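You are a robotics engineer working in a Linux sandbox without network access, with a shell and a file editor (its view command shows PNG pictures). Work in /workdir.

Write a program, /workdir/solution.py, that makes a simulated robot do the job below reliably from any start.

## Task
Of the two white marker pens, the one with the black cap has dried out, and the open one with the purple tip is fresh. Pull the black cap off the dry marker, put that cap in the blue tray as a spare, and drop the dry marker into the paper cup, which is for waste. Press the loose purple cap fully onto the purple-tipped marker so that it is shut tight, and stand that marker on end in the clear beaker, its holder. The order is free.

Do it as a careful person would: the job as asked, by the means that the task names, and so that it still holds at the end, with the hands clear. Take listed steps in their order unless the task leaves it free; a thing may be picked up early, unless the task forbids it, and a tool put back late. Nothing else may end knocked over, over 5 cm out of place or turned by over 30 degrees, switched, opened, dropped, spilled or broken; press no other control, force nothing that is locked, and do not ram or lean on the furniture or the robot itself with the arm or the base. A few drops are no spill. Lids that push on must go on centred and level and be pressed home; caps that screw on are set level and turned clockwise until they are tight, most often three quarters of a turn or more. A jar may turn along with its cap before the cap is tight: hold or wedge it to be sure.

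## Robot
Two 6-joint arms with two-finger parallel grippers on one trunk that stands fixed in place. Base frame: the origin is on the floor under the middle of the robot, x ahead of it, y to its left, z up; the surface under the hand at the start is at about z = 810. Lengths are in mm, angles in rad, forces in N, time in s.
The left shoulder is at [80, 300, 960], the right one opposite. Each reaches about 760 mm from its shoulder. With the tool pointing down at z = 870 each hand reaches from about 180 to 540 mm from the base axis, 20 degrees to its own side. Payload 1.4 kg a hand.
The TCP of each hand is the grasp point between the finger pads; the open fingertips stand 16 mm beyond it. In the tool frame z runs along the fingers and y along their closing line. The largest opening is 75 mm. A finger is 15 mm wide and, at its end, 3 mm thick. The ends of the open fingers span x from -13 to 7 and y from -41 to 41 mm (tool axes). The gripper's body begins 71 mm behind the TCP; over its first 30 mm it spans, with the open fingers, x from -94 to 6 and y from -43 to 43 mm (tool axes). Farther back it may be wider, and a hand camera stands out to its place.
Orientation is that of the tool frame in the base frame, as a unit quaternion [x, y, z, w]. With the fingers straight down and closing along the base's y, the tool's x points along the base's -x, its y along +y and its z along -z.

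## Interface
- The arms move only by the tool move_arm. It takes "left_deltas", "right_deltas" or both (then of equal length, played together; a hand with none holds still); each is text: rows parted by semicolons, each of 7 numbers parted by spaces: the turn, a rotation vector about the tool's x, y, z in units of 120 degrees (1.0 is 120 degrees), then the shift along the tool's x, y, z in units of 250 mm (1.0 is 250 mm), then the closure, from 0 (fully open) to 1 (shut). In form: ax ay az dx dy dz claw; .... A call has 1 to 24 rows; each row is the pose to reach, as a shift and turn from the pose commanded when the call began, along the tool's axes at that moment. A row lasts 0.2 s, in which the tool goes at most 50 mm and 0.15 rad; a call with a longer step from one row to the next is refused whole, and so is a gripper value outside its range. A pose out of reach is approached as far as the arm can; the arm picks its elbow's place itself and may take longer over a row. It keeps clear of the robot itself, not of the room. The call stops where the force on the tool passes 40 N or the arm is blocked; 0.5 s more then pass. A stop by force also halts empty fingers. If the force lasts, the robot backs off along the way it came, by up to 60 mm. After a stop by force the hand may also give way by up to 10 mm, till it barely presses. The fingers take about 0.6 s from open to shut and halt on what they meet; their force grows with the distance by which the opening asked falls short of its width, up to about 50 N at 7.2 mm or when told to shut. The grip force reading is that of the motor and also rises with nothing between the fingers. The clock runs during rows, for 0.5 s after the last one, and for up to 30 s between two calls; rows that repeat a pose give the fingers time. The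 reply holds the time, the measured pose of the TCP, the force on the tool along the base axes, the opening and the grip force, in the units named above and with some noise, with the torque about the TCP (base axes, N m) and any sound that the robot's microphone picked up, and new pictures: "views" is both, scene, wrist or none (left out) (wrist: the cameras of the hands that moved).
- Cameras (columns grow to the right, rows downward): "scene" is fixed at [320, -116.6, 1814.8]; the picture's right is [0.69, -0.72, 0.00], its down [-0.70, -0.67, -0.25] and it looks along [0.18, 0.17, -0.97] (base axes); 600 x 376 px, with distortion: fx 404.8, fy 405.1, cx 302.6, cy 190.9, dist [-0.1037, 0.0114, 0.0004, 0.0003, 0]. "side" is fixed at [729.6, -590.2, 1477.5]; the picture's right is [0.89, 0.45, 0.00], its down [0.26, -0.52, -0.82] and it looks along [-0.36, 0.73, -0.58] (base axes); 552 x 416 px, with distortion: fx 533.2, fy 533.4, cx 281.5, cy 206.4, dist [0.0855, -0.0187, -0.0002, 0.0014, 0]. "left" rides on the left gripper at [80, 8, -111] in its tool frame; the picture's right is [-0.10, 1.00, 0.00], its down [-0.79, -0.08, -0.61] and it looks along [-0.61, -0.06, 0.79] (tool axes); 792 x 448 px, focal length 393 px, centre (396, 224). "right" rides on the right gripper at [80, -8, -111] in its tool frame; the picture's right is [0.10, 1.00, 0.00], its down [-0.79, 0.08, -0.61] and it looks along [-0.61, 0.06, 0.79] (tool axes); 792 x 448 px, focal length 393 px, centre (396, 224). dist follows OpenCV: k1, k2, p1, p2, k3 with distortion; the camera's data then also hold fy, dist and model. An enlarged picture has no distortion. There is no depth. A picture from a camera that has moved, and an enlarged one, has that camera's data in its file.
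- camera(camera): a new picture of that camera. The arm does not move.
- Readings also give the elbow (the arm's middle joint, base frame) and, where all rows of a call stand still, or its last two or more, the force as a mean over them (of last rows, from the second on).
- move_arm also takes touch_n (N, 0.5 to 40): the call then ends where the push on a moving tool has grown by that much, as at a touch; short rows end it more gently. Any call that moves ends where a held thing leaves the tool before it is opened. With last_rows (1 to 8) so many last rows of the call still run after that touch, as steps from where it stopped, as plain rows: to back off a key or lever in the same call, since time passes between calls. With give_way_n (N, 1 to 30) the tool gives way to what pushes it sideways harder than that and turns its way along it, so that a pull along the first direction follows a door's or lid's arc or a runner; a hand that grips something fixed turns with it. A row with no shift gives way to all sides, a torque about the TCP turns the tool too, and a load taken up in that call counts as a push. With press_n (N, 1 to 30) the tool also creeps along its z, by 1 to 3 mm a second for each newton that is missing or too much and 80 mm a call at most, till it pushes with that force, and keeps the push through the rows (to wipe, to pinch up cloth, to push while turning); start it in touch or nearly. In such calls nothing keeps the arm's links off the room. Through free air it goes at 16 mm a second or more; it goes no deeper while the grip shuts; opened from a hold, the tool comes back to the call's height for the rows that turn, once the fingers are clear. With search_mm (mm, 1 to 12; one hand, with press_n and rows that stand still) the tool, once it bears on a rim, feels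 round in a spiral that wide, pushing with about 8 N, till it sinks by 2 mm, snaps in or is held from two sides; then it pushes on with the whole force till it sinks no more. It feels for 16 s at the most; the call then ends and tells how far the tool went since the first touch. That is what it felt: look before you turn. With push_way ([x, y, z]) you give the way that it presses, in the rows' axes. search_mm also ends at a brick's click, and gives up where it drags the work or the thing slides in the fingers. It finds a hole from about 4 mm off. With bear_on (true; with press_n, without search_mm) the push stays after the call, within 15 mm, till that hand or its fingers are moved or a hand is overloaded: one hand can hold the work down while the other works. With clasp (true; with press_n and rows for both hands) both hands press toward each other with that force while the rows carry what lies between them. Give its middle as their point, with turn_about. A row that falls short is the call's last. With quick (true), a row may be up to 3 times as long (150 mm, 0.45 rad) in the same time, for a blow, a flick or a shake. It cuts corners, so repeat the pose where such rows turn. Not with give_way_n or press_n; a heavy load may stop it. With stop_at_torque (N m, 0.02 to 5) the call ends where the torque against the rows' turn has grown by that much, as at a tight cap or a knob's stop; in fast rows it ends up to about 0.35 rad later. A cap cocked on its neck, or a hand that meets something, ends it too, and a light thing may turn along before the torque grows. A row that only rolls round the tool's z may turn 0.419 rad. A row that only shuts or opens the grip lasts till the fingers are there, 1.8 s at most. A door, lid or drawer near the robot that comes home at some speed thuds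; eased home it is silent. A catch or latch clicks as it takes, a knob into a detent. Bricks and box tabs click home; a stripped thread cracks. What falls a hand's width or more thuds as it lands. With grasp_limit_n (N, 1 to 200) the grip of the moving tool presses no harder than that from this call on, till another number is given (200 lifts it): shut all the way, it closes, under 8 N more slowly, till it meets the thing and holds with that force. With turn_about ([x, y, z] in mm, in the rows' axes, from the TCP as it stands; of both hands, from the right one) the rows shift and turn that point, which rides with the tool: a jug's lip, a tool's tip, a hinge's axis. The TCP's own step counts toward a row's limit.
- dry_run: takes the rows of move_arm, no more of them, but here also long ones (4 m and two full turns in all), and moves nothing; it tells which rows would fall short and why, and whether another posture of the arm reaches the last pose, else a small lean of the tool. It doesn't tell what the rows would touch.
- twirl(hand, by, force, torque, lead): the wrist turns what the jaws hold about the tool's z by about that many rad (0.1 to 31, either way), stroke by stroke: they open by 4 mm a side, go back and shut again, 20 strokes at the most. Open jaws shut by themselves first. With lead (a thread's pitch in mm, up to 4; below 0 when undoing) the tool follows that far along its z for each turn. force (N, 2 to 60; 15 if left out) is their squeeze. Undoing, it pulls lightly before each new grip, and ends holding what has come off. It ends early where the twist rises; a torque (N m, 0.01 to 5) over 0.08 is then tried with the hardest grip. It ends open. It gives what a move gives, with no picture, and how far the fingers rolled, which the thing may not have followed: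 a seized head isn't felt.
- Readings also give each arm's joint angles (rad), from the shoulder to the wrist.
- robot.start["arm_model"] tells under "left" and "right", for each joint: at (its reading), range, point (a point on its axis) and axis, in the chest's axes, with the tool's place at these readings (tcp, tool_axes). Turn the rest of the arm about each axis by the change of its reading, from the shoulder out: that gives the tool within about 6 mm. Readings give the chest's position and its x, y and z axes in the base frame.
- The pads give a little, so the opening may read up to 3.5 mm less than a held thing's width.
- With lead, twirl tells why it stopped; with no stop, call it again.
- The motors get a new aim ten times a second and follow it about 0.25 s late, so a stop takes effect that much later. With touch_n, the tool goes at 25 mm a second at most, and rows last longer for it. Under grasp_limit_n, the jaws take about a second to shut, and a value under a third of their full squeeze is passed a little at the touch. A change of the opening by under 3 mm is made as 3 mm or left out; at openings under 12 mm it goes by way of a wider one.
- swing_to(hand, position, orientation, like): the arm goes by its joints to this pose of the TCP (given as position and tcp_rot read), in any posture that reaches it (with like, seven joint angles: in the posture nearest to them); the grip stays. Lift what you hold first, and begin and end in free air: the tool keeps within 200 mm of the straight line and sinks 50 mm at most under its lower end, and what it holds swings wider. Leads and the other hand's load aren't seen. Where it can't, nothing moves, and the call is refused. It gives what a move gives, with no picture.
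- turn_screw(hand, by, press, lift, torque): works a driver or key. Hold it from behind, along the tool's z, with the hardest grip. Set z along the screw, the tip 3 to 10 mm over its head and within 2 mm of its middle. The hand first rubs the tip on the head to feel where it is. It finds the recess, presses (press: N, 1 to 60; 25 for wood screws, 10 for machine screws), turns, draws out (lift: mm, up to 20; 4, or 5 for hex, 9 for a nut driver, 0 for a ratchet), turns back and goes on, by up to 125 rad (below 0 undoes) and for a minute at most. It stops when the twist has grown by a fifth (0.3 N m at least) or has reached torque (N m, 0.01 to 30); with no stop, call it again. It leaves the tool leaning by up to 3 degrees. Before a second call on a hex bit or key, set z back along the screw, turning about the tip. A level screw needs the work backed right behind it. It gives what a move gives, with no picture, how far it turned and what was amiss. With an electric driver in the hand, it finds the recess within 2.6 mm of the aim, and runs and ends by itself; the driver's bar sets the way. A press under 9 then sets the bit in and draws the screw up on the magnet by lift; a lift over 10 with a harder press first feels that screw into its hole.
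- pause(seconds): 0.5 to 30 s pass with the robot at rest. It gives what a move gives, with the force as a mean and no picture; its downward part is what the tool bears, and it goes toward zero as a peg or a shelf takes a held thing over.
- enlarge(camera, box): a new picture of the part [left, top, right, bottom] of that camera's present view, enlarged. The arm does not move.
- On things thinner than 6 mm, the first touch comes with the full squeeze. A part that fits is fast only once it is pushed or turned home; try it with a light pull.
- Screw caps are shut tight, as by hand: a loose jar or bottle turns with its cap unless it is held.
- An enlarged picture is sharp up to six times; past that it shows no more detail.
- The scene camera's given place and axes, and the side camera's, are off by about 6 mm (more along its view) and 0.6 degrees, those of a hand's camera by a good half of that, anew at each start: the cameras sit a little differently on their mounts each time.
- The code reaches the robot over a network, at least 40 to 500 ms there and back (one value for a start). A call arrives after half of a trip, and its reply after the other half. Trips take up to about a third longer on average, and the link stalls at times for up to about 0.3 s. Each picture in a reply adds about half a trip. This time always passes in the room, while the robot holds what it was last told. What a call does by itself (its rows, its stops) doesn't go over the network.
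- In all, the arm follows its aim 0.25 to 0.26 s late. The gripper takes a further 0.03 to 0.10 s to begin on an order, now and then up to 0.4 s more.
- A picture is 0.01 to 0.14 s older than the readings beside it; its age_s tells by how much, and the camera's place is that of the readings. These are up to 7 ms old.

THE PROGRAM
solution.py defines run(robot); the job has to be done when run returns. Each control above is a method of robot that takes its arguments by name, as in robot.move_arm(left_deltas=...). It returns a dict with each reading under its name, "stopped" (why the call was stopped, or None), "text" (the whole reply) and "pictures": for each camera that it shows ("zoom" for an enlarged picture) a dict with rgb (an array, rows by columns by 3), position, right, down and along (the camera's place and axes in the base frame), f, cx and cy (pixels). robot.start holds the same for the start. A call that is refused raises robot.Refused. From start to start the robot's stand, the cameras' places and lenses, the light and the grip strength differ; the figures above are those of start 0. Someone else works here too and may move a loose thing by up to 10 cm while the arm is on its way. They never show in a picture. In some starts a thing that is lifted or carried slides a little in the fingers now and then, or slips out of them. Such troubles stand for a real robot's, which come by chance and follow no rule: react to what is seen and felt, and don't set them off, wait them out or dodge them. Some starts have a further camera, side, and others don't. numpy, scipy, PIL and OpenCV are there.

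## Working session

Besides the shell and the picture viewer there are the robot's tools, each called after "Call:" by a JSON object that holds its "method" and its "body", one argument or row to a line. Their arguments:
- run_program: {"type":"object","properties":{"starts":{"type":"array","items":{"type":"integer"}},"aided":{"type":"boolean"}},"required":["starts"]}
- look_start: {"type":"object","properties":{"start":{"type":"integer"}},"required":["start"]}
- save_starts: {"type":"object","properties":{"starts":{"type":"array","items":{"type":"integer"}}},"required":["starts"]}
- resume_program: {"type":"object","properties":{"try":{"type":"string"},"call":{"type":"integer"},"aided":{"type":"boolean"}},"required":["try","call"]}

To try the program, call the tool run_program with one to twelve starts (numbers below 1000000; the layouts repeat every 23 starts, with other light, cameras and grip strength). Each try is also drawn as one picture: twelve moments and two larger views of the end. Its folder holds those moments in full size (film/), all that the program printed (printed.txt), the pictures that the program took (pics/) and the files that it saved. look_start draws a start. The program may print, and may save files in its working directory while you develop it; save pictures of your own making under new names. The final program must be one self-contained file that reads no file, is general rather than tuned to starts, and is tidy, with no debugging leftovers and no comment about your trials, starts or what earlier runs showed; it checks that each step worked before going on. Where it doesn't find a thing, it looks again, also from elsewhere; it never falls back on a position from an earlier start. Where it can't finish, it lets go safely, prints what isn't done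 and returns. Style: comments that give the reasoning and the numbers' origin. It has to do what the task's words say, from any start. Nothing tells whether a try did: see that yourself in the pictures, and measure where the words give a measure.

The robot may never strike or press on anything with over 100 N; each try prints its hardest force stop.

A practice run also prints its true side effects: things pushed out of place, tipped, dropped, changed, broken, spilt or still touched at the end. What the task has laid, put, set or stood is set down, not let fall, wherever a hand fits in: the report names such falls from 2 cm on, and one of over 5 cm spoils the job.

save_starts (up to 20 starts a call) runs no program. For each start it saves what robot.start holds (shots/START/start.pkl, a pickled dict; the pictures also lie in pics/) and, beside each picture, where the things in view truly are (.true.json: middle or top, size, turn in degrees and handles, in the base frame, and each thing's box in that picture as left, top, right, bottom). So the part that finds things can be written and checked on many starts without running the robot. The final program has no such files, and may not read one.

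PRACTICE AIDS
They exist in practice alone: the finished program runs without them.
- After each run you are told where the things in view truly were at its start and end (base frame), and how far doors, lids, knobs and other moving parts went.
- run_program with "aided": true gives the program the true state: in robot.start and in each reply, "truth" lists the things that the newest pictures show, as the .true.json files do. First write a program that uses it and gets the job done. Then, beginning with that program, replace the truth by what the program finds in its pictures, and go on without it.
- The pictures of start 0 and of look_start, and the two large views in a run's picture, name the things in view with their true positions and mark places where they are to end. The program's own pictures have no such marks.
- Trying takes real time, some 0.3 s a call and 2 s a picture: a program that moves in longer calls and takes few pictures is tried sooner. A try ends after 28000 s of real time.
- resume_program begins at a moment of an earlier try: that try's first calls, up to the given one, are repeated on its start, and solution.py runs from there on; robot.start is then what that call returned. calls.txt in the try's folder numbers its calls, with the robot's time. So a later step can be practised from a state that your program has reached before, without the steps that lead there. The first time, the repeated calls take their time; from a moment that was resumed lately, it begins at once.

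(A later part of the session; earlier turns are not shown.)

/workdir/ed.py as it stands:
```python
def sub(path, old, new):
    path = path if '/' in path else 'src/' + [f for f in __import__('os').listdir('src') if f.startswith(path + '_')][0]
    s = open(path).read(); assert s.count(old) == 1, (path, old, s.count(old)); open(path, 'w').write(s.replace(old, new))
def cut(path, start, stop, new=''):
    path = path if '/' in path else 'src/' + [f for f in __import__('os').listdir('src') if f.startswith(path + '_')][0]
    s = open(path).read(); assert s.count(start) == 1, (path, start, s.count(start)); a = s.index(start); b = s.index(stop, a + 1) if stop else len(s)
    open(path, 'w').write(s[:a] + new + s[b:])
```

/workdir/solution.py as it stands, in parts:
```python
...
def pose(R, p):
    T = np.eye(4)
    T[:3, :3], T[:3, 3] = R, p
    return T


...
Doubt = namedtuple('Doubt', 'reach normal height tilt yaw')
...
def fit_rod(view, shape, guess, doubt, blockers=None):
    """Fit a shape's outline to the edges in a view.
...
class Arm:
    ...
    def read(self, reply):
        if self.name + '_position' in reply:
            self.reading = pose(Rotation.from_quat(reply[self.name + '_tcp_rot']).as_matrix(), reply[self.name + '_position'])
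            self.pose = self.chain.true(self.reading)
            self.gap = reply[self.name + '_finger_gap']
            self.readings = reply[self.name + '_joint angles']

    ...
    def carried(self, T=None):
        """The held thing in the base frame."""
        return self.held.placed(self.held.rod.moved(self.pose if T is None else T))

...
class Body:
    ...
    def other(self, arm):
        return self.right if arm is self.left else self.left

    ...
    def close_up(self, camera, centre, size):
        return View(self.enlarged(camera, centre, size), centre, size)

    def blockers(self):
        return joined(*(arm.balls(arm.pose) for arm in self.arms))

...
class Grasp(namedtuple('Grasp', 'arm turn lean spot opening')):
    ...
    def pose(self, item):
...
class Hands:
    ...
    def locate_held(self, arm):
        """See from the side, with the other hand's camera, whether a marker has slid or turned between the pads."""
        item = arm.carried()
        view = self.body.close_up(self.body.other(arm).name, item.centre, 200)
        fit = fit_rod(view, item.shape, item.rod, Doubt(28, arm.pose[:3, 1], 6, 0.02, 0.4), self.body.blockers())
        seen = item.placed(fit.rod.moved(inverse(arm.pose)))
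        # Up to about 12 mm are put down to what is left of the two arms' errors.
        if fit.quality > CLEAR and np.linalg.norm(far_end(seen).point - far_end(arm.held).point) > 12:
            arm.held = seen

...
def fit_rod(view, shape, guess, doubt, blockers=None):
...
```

```bash
cd /workdir && cat src/fz_calibrate.py src/g_plan.py
```

```text
# ---------------------------------------------------------------- calibration

def landmark(thing):
    """The point of a thing that pictures show most exactly: a marker's shoulder, the middle of a cap or a rim."""
    return thing.rod.point if isinstance(thing, Item) and thing.barrel else thing.centre


class Calibration:
    """Finds what the readings leave out: an offset in each joint, how the arms stand and how the cameras sit.

    Uncorrected, these put the two hands up to 40 mm out of agreement. The things on the desk serve as
    landmarks: only under the right corrections do views from above and from several postures of both
    arms agree on where they are.
    """

    # Usual errors, after the robot's description: of a fixed camera's place and axes (a hand camera's
    # are smaller), of the joints (degrees at the wrist), and of the fingertips at the start (some mm).
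    SEAT = np.repeat([6.0, deg(0.6)], 3)
    JOINTS = np.radians([0.7, 0.7, 0.7, 2.5, 2.0, 2.5])
    TIPS = np.full(3, 3.0)
    NOISE = 1.5                                   # by which a ray misses anyway, from the play in the wrist
    SEARCH = (60, 40, 25, 20, 20)                 # how far off the things may appear, in one view after the other

    def __init__(self, body):
        self.body = body
        self.things = [thing for thing in body.world.things.values() if not isinstance(thing, Tray)]
        self.places = np.reshape([landmark(thing) for thing in self.things], (-1, 3))
        self.overhead = camera_pose(body.overhead)
        self.given = {arm: (copy.copy(arm.chain), arm.mount) for arm in body.arms}
        # The unknowns, each as a multiple of its usual size; the landmarks' heights are known.
        self.sizes = np.r_[self.SEAT, np.tile(np.r_[self.SEAT / 3, self.JOINTS, self.TIPS], 2), np.full(2 * len(self.things), 30.0)]
        self.unknowns = np.zeros(len(self.sizes))
        self.views = []
        self.note(None, body.overhead, dict(enumerate(self.places)))

    def note(self, arm, pic, seen):
        """Keep the directions in which a camera (arm is None for the overhead one) has seen landmarks."""
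        rays = apply(inverse(camera_pose(pic)), np.reshape(list(seen.values()), (-1, 3)))
        self.views.append((arm, arm and arm.reading, list(seen), rays / np.linalg.norm(rays, axis=1)[:, None]))

    def unpack(self, unknowns):
        """The overhead camera's pose; by arm its offsets, its shift and its camera's mount; the landmarks' places."""
        def seated(C, error):
            return C @ pose(rot(error[3:6]), error[:3])

        overhead, *errors, shifts = np.split(unknowns * self.sizes, [6, 21, 36])
        arms = {}
        for (arm, (chain, mount)), error in zip(self.given.items(), errors):
            offsets, tips = error[6:12], error[12:]
            arms[arm] = offsets, tips - (chain.turned(arm.first, offsets) - arm.first)[:3, 3], seated(mount, error)
        return seated(self.overhead, overhead), arms, self.places + shifts.reshape(-1, 2) @ np.eye(2, 3)

    def misses(self, unknowns):
        """By how much each ray passes its landmark, as a multiple of the noise."""
        overhead, arms, places = self.unpack(unknowns)
        misses = []
        for arm, reading, indices, rays in self.views:
            C = overhead
            if arm:
                offsets, shift, mount = arms[arm]
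                C = shifted(self.given[arm][0].turned(reading, offsets), shift) @ mount
            misses.append(np.cross(apply(inverse(C), places[indices]), rays))
        return np.vstack(misses) / self.NOISE

    def solve(self):
        """Least squares that trust far misses less and less, since a thing may have been moved meanwhile."""
        identity = np.eye(len(self.unknowns))
        for scale in (20, 8, 4, 2, 2):
            misses = self.misses(self.unknowns)
            weights = 1 / np.sqrt(1 + np.sum(misses ** 2, 1, keepdims=True) / scale ** 2)
            slopes = np.array([((self.misses(self.unknowns + 1e-4 * e) - misses) * weights).ravel() / 1e-4 for e in identity])
            self.unknowns -= np.linalg.solve(slopes @ slopes.T + identity, slopes @ (misses * weights).ravel() + self.unknowns)
        overhead, arms, _ = self.unpack(self.unknowns)
        self.body.overhead = mounted(self.body.overhead, overhead)
        for arm, corrections in arms.items():
            arm.adjust(*corrections)

    def visible(self, arm, T):
        eye = arm.eye(T)
        return in_picture(eye, self.places, 50) & ~hidden_by(self.places, eye['position'], arm.balls(T), 20)

    def viewpoints(self, arm):
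        """Hand poses from which most landmarks show, each with the information that it gives on the offsets."""
        random, middle, found = self.body.random, self.places.mean(0), []
        for _ in range(20000):
            eye = middle + random.uniform([-250, -250, 160], [0, 250, 320])
            target = middle + random.uniform([-100, -150, -50], [100, 150, -50])
            T = pose(frame(target - eye, random.normal(size=3)), eye) @ inverse(arm.mount)
            if arm.chain.margin(T) > 0.15 and self.body.world.clearance(arm.balls(T)) > self.body.room + 5:
                points = self.places[self.visible(arm, T)]
                if len(points) > len(self.places) / 2:
                    moves = [np.cross(unit(p - eye), arm.chain.jacobian(arm.angles(T), p)[:3].T).T for p in points]
                    slopes = np.c_[np.vstack(moves) * self.JOINTS, np.vstack([np.cross(unit(p - eye), np.diag(self.TIPS)).T for p in points])]
                    found.append((T, slopes.T @ slopes))
            if len(found) == 150:
                break
        return found

    def locate(self, arm, pic, thing, search):
        """A thing as the hand's camera shows it, or None."""
        if not in_picture(pic, landmark(thing), 10):
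            return None
        if isinstance(thing, Vessel):
            centre, clarity, _ = fit_rim(pic, thing.centre, thing.radius)
            return thing._replace(centre=centre) if clarity > 0.3 else None
        view = View(pic, thing.centre, np.ptp(thing.span) + 2 * search + 20, 3.0)
        fit = fit_rod(view, thing.shape, thing.rod, Doubt(search, None, 15, 0.03, 0.11), arm.balls(arm.pose))
        return thing.placed(fit.rod) if fit.quality > CLEAR else None

    def observe(self, arm, search):
        """Note the landmarks that the hand's camera shows; tells whether there were any."""
        taken, count = self.body.picture(arm.name), 0
        # Markers and caps can be found from afar; after them the rims are near their expected places.
        for kind in (Item, Vessel):
            pic, seen = mounted(taken, camera_pose(arm.eye())), {}
            for k, shift in enumerate(self.unpack(self.unknowns)[2] - self.places):
                if isinstance(self.things[k], kind):
                    thing = self.locate(arm, pic, self.things[k].shifted(shift), search)
                    if thing and not hidden_by(landmark(thing)[None], pic['position'], arm.balls(arm.pose), 4)[0]:
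                        seen[k] = landmark(thing)
            if not seen:
                break
            self.note(arm, pic, seen)
            self.solve()
            count += len(seen)
        return count > 1

    def examine(self, arm):
        """Take an arm through the postures that add most to what is known of it."""
        options, known, search = self.viewpoints(arm), np.eye(9), list(self.SEARCH)
        for _ in range(min(2 * len(search), len(options))):
            T, information = options.pop(int(np.argmax([np.linalg.slogdet(known + added)[1] for _, added in options])))
            with contextlib.suppress(Setback):
                self.body.travel(arm, T, tolerance=30)
                if self.observe(arm, search[0]):
                    known += information
                    del search[0]
            if not search:
                return
        raise Setback(f'the {arm.name} camera found too few landmarks')


# ---------------------------------------------------------------- choosing poses

HOVER = 50.0                      # height over a grasp from which the hand camera sees the thing well
FINGERTIP = np.array([0.0, 0.0, 16.0])


class Grasp(namedtuple('Grasp', 'arm turn lean spot opening')):
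    """A way to take a thing off the desk.

    turn gives the camera's side: its heading for a standing cap, otherwise its angle from the
    thing's axis. spot is the place along the axis that the fingertips go to.
    """

    def pose(self, item):
        target = item.rod.at(self.spot)
        if item.standing:
            R = leaning(heading(self.turn), self.lean)
            return pose(R, target - R @ FINGERTIP)
        R = leaning(rot(self.turn * UP) @ item.rod.axis, self.lean)
        lowest = (self.arm.finger_points(self.opening) @ R[2]).min()
        return pose(R, np.r_[(target - R @ FINGERTIP)[:2], DESK + 1 - lowest])

    def held(self, item):
        """The thing in the tool frame once the fingers have centred it."""
        return item.placed(item.rod.moved(inverse(self.pose(item))))

    def room(self, world, item, ignore=()):
        T, skip = self.pose(item), [item.name, *ignore]
        centres, radii = self.arm.balls(T, self.opening)
        tips = np.linalg.norm(centres - T[:3, 3], axis=1) < 45
        # Neighbours are located relative to the thing itself, so the fingertips may pass them closely.
        return min(world.clearance((centres[tips], radii[tips]), skip, desk=False) + 8,
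                   world.clearance((centres[~tips], radii[~tips]), skip),
                   world.clearance(self.arm.balls(shifted(T, HOVER * UP), self.opening), skip))


def fit_to_meet(held):
    """Whether a thing is held so that the two hands can work on it together."""
    along, _, outward = held.rod.axis
    if not held.barrel:                           # the hand's camera has to watch the neck go into the mouth
        return along < -0.2 and outward < 0.2
    # The end that the other hand comes to must not slope back towards this one's body.
    return held.by_cap and outward < 0.4 if held.capped else outward > -0.2


def plan_grasps(body, item, arms, spots, suits=lambda held: True, ignore=(), least=9):
    """The feasible grasps, best first: much room round the hand and in the joints, and a moderate lean.

    A marker is taken at one of the spots along its axis, a cap by its middle.
    """
    leans = np.radians([-30, -20, -10, 0, 10, 20, 30, 38, 45])
    if item.standing:
        styles = list(itertools.product(np.arange(0, 2 * np.pi, deg(15)), np.radians([20, 30, 40]), [CAP / 2], (42, 32)))
    else:
        styles = list(itertools.product((0, np.pi), leans, spots if item.barrel else [CAP / 2], (42, 32)))
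        if not item.barrel:                       # a cap that has rolled up against something can be taken by its ends
            styles += itertools.product((-np.pi / 2, np.pi / 2), [deg(-40), *leans], [CAP / 2], [62])
    found = []
    for arm, style in itertools.product(arms, styles):
        grasp = Grasp(arm, *style)
        T, held = grasp.pose(item), grasp.held(item)
        slack = min(arm.chain.margin(T), arm.chain.margin(shifted(T, HOVER * UP)))
        if slack < 0.1 or not suits(held):
            continue
        room = grasp.room(body.world, item, ignore)
        if room > least:
            awkward = abs(grasp.lean - deg(30) * item.standing) + (held.width == CAP) + 0.3 * body.misses[grasp[:4]]
            found.append((min(room, 30) / 20 + min(slack, 0.35) / 0.35 + (grasp.opening - held.width) / 40 - awkward, grasp))
    return [grasp for _, grasp in sorted(found, key=lambda f: -f[0])]


def far_end(held):
    """A held marker as a Rod whose point is the end that lies farther from the hand, its axis pointing there."""
    start, stop = held.span
    if np.linalg.norm(held.rod.at(stop)) > np.linalg.norm(held.rod.at(start)):
        return Rod(held.rod.at(stop), held.rod.axis)
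    return held.rod.reversed(start)


def plan_insertion(body, arm, held, name, near=None):
    """Hand poses that lower a marker end first into the cup or the beaker, or None if there are none.

    The wrist cannot point down from high up, so the marker comes in at a slant and is raised
    upright on the way. With near, only paths that begin about there are wanted.
    """
    vessel, foot = body.world.things[name], far_end(held)
    floor = DESK + FLOORS[name]
    towards = flat(arm.chain.foot - vessel.centre)
    # In the beaker the marker has to stand and be set down; the cup is only for waste.
    slants, fall = ((0, 6), 12) if name == 'beaker' else ((0, 8, 15), 40)
    heights = np.linspace(vessel.centre[2] + 25, floor + 8, 12)
    best, best_score = None, -np.inf
    for swing, roll, first, last in itertools.product((0, -0.6, 0.6), np.arange(12) * np.pi / 6, (0, 15, 30, 45, 60), slants):
        side = rot(swing * UP) @ towards
        path = []
        for k, height in enumerate(heights):
            slant = deg(last + (first - last) * (1 - k / (len(heights) - 1)) ** 1.5)
            down = -UP * math.cos(slant) - side * math.sin(slant)
            aside = min(max(vessel.centre[2] - height, 0) * math.tan(slant) / 2, 10)
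            goal = Rod(np.r_[vessel.centre[:2], height] - aside * side, down)
            path.append(hand_for(foot, goal, rot(roll * down) @ np.cross(UP, side)))
            if arm.chain.margin(path[-1]) < 0.08 or (k == 0 and near is not None and apart(path[0], near)[1] > 0.45):
                break
        else:
            slack = min(map(arm.chain.margin, path))
            score = min(slack, 0.25) / 0.25 - first / 100 - last / 10
            if score + 1.5 < best_score:
                continue
            rooms = [min(body.world.clearance(arm.balls(T, held.width + PLAY), hollow=name),
                         body.world.clearance(held.placed(held.rod.moved(T)).balls(), hollow=name, desk=False)) for T in path]
            count = next((k for k, room in enumerate(rooms) if room < 9), len(path))
            if count and heights[count - 1] - floor - 8 <= fall:
                score += min(*rooms[:count], 22) / 15 - (heights[count - 1] - heights[-1]) / 15
                if score > best_score:
                    best, best_score = path[:count], score
    return best


def plan_vantage(body, arm, marks, sights, distance, taken):
    """A pose from which a hand's camera sees as many of the marks as can be, or None.

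    It looks roughly along one of the sights and from that distance; the arm keeps out of the taken space (balls).
    """
    random, found = body.random, []
    over_fingers = rot([-0.33, 0, 0])             # they leave the picture free from 8 to 30 degrees above its middle
    for _ in range(8000):
        sight = unit(random.choice(sights) + random.uniform(0.3, 0.7) * unit(random.normal(size=3)))      # within 45 degrees
        eye = marks.mean(0) - random.uniform(0.7, 1.3) * distance * sight
        T = pose(frame(sight, random.normal(size=3)) @ over_fingers, eye) @ inverse(arm.mount)
        if arm.chain.margin(T) > 0.15:
            balls = body.solid(arm, T)
            seen = in_picture(arm.eye(T), marks, 8) & ~hidden_by(marks, eye, balls, 7)
            found.append((20 * seen.mean() - np.abs(arm.angles(T) - arm.angles(arm.command)).sum(), T, balls))
    for _, T, balls in sorted(found, key=lambda f: -f[0]):
        if body.world.clearance(balls) > body.room + 20 and separation(balls, taken) > 70:
            return T
    return None


def plan_laying(body, arm, held, places, floor, hollow=None):
    """Hand poses that lay a held thing down at one of the places: one for each heading of the hand, the best first."""
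    best = {}
    for turn, lean in itertools.product(np.arange(12) * np.pi / 6, np.radians([-38, -25, -12, 0, 12, 22, 30, 40])):
        R = leaning(heading(turn), lean)
        item = held.placed(held.rod.moved(pose(R, np.zeros(3))))
        sunk = min(item.lowest(), (arm.finger_points(held.width + PLAY) @ R[2]).min())
        # How far its middle drops once it is let go; a cap may also be stood on its mouth.
        stands = not item.barrel and item.rod.axis[2] > 0.985
        drop = item.centre[2] - sunk - (CAP / 2 if stands else RADIUS)
        if drop > 16:
            continue
        for rank, place in enumerate(places):
            T = pose(R, np.r_[(place - item.centre)[:2], floor - sunk])
            slack = min(arm.chain.margin(T), arm.chain.margin(shifted(T, 95 * UP if hollow else HOVER * UP)))
            if slack > 0.08:
                centres, radii = arm.balls(T, held.width + PLAY)
                far = np.linalg.norm(centres - T[:3, 3], axis=1) > 60
                room = min(body.world.clearance(joined((centres, radii), item.shifted(T[:3, 3]).balls()), hollow=hollow, desk=False),
                           body.world.clearance((centres[far], radii[far]), hollow=hollow) + 10)
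                score = min(room, 40) / 20 + min(slack, 0.25) / 0.25 - drop / 8 - rank / 10
                if room > 18 and (turn not in best or score > best[turn][0]):
                    best[turn] = score, T
    return [T for _, T in sorted(best.values(), key=lambda pair: -pair[0])]
```

```bash
cd /workdir && cat src/h_couple.py; cat mk.sh; cat dev/truth.py; cat dev/chaos.py
```

```text
# ---------------------------------------------------------------- a marker in one hand, its cap in the other

FORCE = 30.0                      # push fits take up to about 25 N; a call stops at 40 N
FLEX = 0.7                        # mm per N by which the two arms together give way without their readings showing it


def plan_meeting(body, pen_arm, pen, cap_arm, cap, middle, sense):
    """Poses, by arm, that hold marker and cap on one line, to push (sense 1) or to pull (-1); None if there are none.

    Wanted are room in the joints even under load, room for the hands to spring back, a free sight
    from above, and a camera on the cap's hand that sees the joint from a second direction.
    """
    above = body.overhead['position']
    lying = [thing.balls()[0] for thing in body.world.things.values() if isinstance(thing, Item)]
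    found = []

    def options(arm, held, line, outward, watch):
        e1, e2, _ = frame(line.axis, UP).T
        for roll in np.arange(18) * np.pi / 9 + body.random.uniform(0, np.pi / 9):
            T = hand_for(held.rod, line, math.cos(roll) * e1 + math.sin(roll) * e2)
            q = arm.chain.joints(T)
            if arm.chain.slack(q) < 0.15:
                continue
            strained = arm.strained(q, line.point, -sense * FORCE * outward)
            away = arm.chain.joints(shifted(T, 55 * outward))
            slack = min(map(arm.chain.slack, (q, strained, away)))
            if slack > 0.08:
                balls = arm.balls(T, 2 * RADIUS)
                swept = [body.solid(arm, arm.chain.tool_at(k), held) for k in [q, away] + [strained] * (sense < 0)]
                room = body.world.clearance(joined(*swept))
                if room > 22:
                    yield T, balls, min(slack, 0.3) / 0.3, min(room, 45) / 45, hidden_by(watch, above, balls, 10).mean()

    for _ in range(150):
        point = middle + body.random.uniform([-15, -80, 60], [80, 80, 190])
        axis = rot(body.random.uniform([-0.35, 0, -0.7], [0.35, 0, 0.7])) @ [0, -pen_arm.side, 0]
        line = Rod(point, axis)
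        watch = line.at(np.array([-45, -30, -15, 0, 8]))
        if not in_picture(body.overhead, watch, 25).all():
            continue
        # Another marker in the background would add false edges.
        backdrop = any(hidden_by(centres, above, (watch, np.full(len(watch), 20.0)), 0).any() for centres in lying)
        pens = list(options(pen_arm, pen, line, -axis, watch))
        for one, other in itertools.product(pens, options(cap_arm, cap, line, axis, watch) if pens else []):
            # Low and far from the desk's front edge is best, in case something slips out.
            score = min(one[2], other[2]) + min(one[3], other[3]) - abs(axis[2]) / 2 + (point[0] - point[2]) / 200
            if sense > 0:
                sights = [np.cross(axis, eye - point) for eye in (above, cap_arm.eye(other[0])['position'])]
                score += 2 * min(math.sin(angle_between(*sights)), 0.9) - 4 * (one[4] + other[4]) - backdrop
            found.append((score, one[:2], other[:2]))
    for _, (pen_pose, pen_balls), (cap_pose, cap_balls) in sorted(found, key=lambda f: -f[0])[:400]:
        if separation(pen_balls, cap_balls) > 20:
            return {pen_arm: pen_pose, cap_arm: cap_pose}
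    return None


class Coupling:
    """Two hands that hold a marker and its cap on one line."""

    def __init__(self, body, pen_arm, cap_arm):
        self.body, self.pen, self.cap = body, pen_arm, cap_arm
        self.errors = {}                          # by camera: where it shows the cap, less where that is thought to be
        self.mark_rest()

    def mark_rest(self):
        """Note the poses, and the commands' lead over them, while the hands bear no load."""
        self.line, self.rest, self.closing = self.cap.carried().rod, self.cap.pose.copy(), self.pen.pose[:3, 1].copy()
        self.lead = {arm: arm.angles(arm.command) - arm.angles(arm.pose) for arm in (self.pen, self.cap)}

    def misfit(self):
        """The gap from shoulder to mouth, and how far the neck's end is off the cap's axis."""
        pen, cap = self.pen.carried().rod, self.cap.carried().rod
        aside = pen.at(NECK) - cap.point
        return (cap.point - pen.point) @ cap.axis, aside - (aside @ cap.axis) * cap.axis

    def gap(self):
        return self.misfit()[0]

    def measure(self):
        """Find from two cameras how the marker lies relative to the cap.

        Each camera sees both from the same wrong place, so its own error drops out of the difference.
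        """
        pen, cap = self.pen.carried().rod, self.cap.carried().rod
        colour, gap = self.cap.held.colour, self.gap()
        barrel, neck, nib = marker_shape(colour, False)
        front = [barrel._replace(start=-40, free=()), neck] + [nib] * bool(gap > NIB + 3)
        # If the cap was taken lying down, the marker only enters the hand camera's picture when it is near.
        in_sight = gap < NIB + 15 or in_picture(self.cap.eye(), pen.at(-8))
        prior = pen.at(NECK) - cap.point
        rows, shifts, normals, turns, leans = [], [], [], [], []
        for camera in (self.cap.name, 'scene') if in_sight else ('scene',):
            known, own = camera in self.errors, camera == self.cap.name
            error = self.errors.get(camera, np.zeros(3))
            centres, radii = self.pen.balls(self.pen.pose) if own else self.body.blockers()
            view = self.body.close_up(camera, (pen.at(-35) + cap.at(CAP)) / 2 + error, gap + (110 if known else 135))
            doubt = Doubt(10 if known else 24, None, 4 if own else 1, 0.02, 0.11)
            # The pads hold the cap square to the closing line, which is the turn that the hand's camera would see.
            in_hand = Doubt(4 if known else 14, None, 3, 0.03, 0)
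            seen_cap = fit_rod(view, cap_shape(colour), cap.shifted(error), in_hand if own else doubt, (centres + error, radii))
            error = seen_cap.rod.point - cap.point
            seen_pen = fit_rod(view, front, pen.shifted(error), doubt._replace(yaw=0.11 if known else 0.22), (centres + error, radii))
            if min(seen_cap.quality, seen_pen.quality) < 0.35:
                self.errors = {}
                raise Setback(f'the {camera} camera does not show marker and cap clearly')
            self.errors[camera] = error
            sight = unit(seen_cap.rod.point - view.eye)
            normal = unit(np.cross(sight, cap.axis))
            for direction in (normal, 0.5 * np.cross(normal, sight)):       # ends are seen less exactly than sides
                rows.append(direction)
                shifts.append(direction @ (seen_pen.rod.at(NECK) - seen_cap.rod.point - prior))
            normals.append(normal)
            turns.append(normal @ (seen_pen.rod.axis - seen_cap.rod.axis - pen.axis + cap.axis))
            leans.append(normal @ (seen_cap.rod.axis - cap.axis))
        offset = prior + np.linalg.lstsq(rows, shifts, rcond=None)[0]
        turn, lean = np.linalg.lstsq(normals, np.transpose([turns, leans]), rcond=0.2)[0].T
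        in_hand = self.errors[self.cap.name] if in_sight else np.zeros(3)
        self.errors = {camera: error - in_hand for camera, error in self.errors.items()}
        cap, axis = Rod(cap.point + in_hand, unit(cap.axis + lean)), unit(pen.axis + lean + turn)
        self.cap.believe(cap)
        self.pen.believe(Rod(cap.point + offset - NECK * axis, axis))

    def pen_pose(self, gap, aside=0.0, tilt=0.0):
        """The pose of the marker's hand that leaves a gap, the neck's end off to one side and the axis tilted."""
        axis = unit(self.line.axis + tilt)
        return hand_for(self.pen.held.rod, Rod(self.line.at(NECK - gap) + aside - NECK * axis, axis), self.closing)

    def drive(self, gap, push, aside=0.0, tilt=0.0, sideways=0.0):
        """Aim at such a pose while the marker presses on the cap with push along the line, plus sideways.

        The joints are springs. Aiming them past their places by torque over stiffness makes equal
        and opposite forces without bending the hands out of line. Returns the gap as read.
        """
        force = push * self.line.axis + sideways
        self.body.glide({arm: arm.chain.tool_at(arm.strained(arm.angles(T), self.line.point, sign * force) + self.lead[arm])
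                         for arm, T, sign in ((self.pen, self.pen_pose(gap, aside, tilt), 1), (self.cap, self.rest, -1))},
                        step=12.0, rest=1)
        self.body.check_grips()
        return self.gap()

    def approach(self, gap, aside, tilt, tolerance=0.9):
        """Move the marker to such a pose while it touches nothing."""
        self.mark_rest()
        self.body.reach({self.pen: self.pen_pose(gap, aside, tilt)}, step=8.0, tolerance=tolerance)
        self.body.check_grips()

    def line_up(self, gap, aside, tilt):
        """Approach and measure in turn; tells whether the pose was reached, at least roughly."""
        for _ in range(3):
            self.approach(gap, aside, tilt)
            self.measure()
            miss = np.linalg.norm(self.misfit()[1] - aside)
            if miss < 2.0 or gap < NIB and miss > RADIUS - 2:         # the latter: the tip is beside the cap
                break
        return miss < 4.5

    def slide_in(self, leading, aside, tilt):
        """Dip the neck's leading edge into the mouth, slide it to the wall, straighten up and push lightly."""
        self.approach(NECK + 2, aside, tilt)
        self.mark_rest()
        self.drive(NECK - 0.5, 0, aside, tilt)
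        self.drive(NECK - 1.5, 2, aside, tilt)
        for slide in (1.5, 3.0):
            gap = self.drive(NECK - 3, 2.5, 0.0, tilt, slide * leading)
        for share in (0.6, 0.3, 0.0):
            gap = self.drive(max(gap - 1, 7), 3, 0.0, share * tilt, 3 * share * leading)
        return self.drive(max(gap - 1, 0), 4) < 5

    def enter(self, turn):
        """Try to get the neck into the cap, from one side; tells whether it went in.

        The fit is far closer than the arms can aim. So the neck comes in tilted by 8 degrees, which lets
        its leading edge dip into the mouth; slid sideways, that edge meets the wall where the two are centred.
        """
        e1, e2, _ = frame(self.line.axis, UP).T
        leading = math.cos(turn) * e1 + math.sin(turn) * e2
        aside, tilt = -1.8 * leading, -0.14 * leading
        tip_centred = (NECK - NIB) * tilt         # the felt tip has to pass the mouth first
        if self.line_up(NIB + 8, tip_centred, tilt):
            self.approach(NIB - 2, tip_centred, tilt, tolerance=3)
            if self.line_up(NECK + 5, aside, tilt) and self.slide_in(leading, aside, tilt):
                return True
        self.withdraw(NIB + 8)
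        self.measure()
        return False

    def withdraw(self, gap):
        """Draw the tip out of the cap in short steps, along the line."""
        for between_gap in np.linspace(max(self.gap(), NECK), gap, 3):
            self.drive(between_gap, 0)

    def part(self):
        """Get the two clear of each other, however far the neck is in; tells whether they are."""
        if self.gap() < NECK - 4:
            return self.pull()
        self.withdraw(max(self.gap(), NIB + 25))
        return True

    def press(self, most=FORCE + 4):
        """Press ever harder, till one step past the snap of the cap going home; returns the force reached."""
        self.body.heard, gap, reached = '', min(self.gap(), 3), 0
        with contextlib.suppress(Halted):         # friction adds to the force reading, which may then end the call
            for push in (8, 13, 18, 22, 25, 28, 31, 34):
                snapped = 'snap' in self.body.heard
                if push <= most:
                    gap, reached = self.drive(gap - 0.5 * FLEX * (push - reached), push), push
                if snapped:
                    break
            self.drive(gap + 0.5 * FLEX * reached, reached / 2)
        self.drive(0, 0)
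        return reached

    def holds(self):
        """Whether the two stay together under 3 N of pull: less than the weakest fit takes, but a loose cap slides off."""
        before = self.gap()
        for _ in range(2):
            gap = self.drive(self.gap(), -3)
        together = gap - before < 3 * FLEX + 7
        self.drive(before if together else gap, 0)
        return together

    def pull(self):
        """Pull ever harder until the two part, since the hands then spring back by as much as they were loaded."""
        start = gap = self.gap()
        with contextlib.suppress(Halted):
            for pull in np.arange(3, FORCE + 5, 2.0):
                gap = self.drive(min(gap, start + FLEX * pull), -pull)
                if gap - start > FLEX * pull + NECK:
                    break
        if self.gap() - start < FLEX * pull + NECK:
            self.drive(start + FLEX * pull / 2, -pull / 2)
            self.drive(start, 0)
            return False
        if self.gap() < NIB + 25:
            self.withdraw(NIB + 25)
        return True


cat src/[a-z]*_*.py dev/dbg.py "$@" > solution.py
cat src/[a-z]*_*.py > /tmp/sol.py

def true_items(body):
    TRUTH['t'] = None
    body.call('camera', camera='scene')
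    t = TRUTH['t'] or []
    t = t['things'] if isinstance(t, dict) else t
    return [(x['name'], np.array(x['centre'], float), x.get('yaw'), x.get('tilt')) for x in t if 'marker' in x['name']]
def tell(body, tag):
    items = true_items(body)
    for arm in body.arms:
        if arm.held and items:
            it = arm.carried(); c = it.rod.at(-31.5 if it.barrel else CAP / 2)
            n, p, yaw, tilt = min([x for x in items if (x[0] == 'marker') == it.barrel] or items, key=lambda x: np.linalg.norm(x[1] - c))
            R = arm.pose[:3, :3]
            s = '   TRUE %s %s %s: off(tool) %s tilt believed %.0f true %s' % (tag, arm.name, it.name, ((p - c) @ R).round(1), np.degrees(math.acos(min(1, abs(it.rod.axis[2])))), tilt)
            if it.barrel and it.capped:
                q = min([x[1] for x in items if x[0] == 'marker cap'] or [p + 1], key=lambda q: np.linalg.norm(q - it.rod.at(CAP / 2)))
                s += ' cap off %s len %.1f axis true %s believed %s' % (((q - it.rod.at(CAP / 2)) @ R).round(1), np.linalg.norm(q - p), (unit(q - p) @ R).round(2), arm.held.rod.axis.round(2))
            log(s)
    if not any(a.held for a in body.arms) or tag == 'slip': log('   TRUE', tag, [(n[6:], p.round().tolist(), y, t) for n, p, y, t in items])
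def after(name, before=False):
    f = getattr(Job, name)
    def g(self, *a, **k):
        if before: tell(self.body, 'before ' + name)
        r = f(self, *a, **k); tell(self.body, name); return r
    setattr(Job, name, g)
after('pick'); after('locate_held', True); after('deliver'); after('shut'); after('uncap'); after('put_aside')

CH = {}
_play = Body.play
def _play2(self, paths):
    rng = CH.setdefault('rng', np.random.default_rng(int(self.cameras['scene']['rgb'].sum())))
    arm, path = next(iter(paths.items()))
    if len(paths) == 1 and arm.held and len(path) > 9 and CH.get('in_travel') and CH.get('n', 0) < 3 and CH.get(arm.held.name, 0) < 2 and rng.random() < 0.35:
        k = int(rng.integers(2, len(path) - 1)); CH['n'] = CH.get('n', 0) + 1; CH[arm.held.name] = CH.get(arm.held.name, 0) + 1
        _play(self, {arm: path[:k]})
        print('CHAOS drop', brief(arm.held.name), arm.held.capped, arm.carried().centre.round(), arm.carried().rod.axis.round(1))
        for opening in (45, 45, 0):
            arm.opening = opening; _play(self, {arm: [arm.command] * 3})
        log('   gap', arm.gap); tell(self, 'slip'); self.check_grips()
        return _play(self, {arm: path[k:]})
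    return _play(self, paths)
Body.play = _play2
_travel = Body.travel
def _travel2(self, *a, **k):
    CH['in_travel'] = 1
    try: return _travel(self, *a, **k)
    finally: CH['in_travel'] = 0
Body.travel = _travel2
Job.ROUNDS = 24
```

```bash
cd /workdir && python - <<'EOF'
from ed import *
sub('j', """        item = arm.carried()
        view = self.body.close_up(self.body.other(arm).name, item.centre, 200)
        fit = fit_rod(view, item.shape, item.rod, Doubt(28, arm.pose[:3, 1], 6, 0.02, 0.4), self.body.blockers())
""", """        item, (centres, radii) = arm.carried(), self.body.blockers()
        view = self.body.close_up(self.body.other(arm).name, item.centre, 200)
        fit = fit_rod(view, item.shape, item.rod, Doubt(28, arm.pose[:3, 1], 6, 0.02, 0.4), (centres, radii + 4))
""")
EOF
sh mk.sh && python -c "import ast;ast.parse(open('solution.py').read())"
```

```text
(no output)
```

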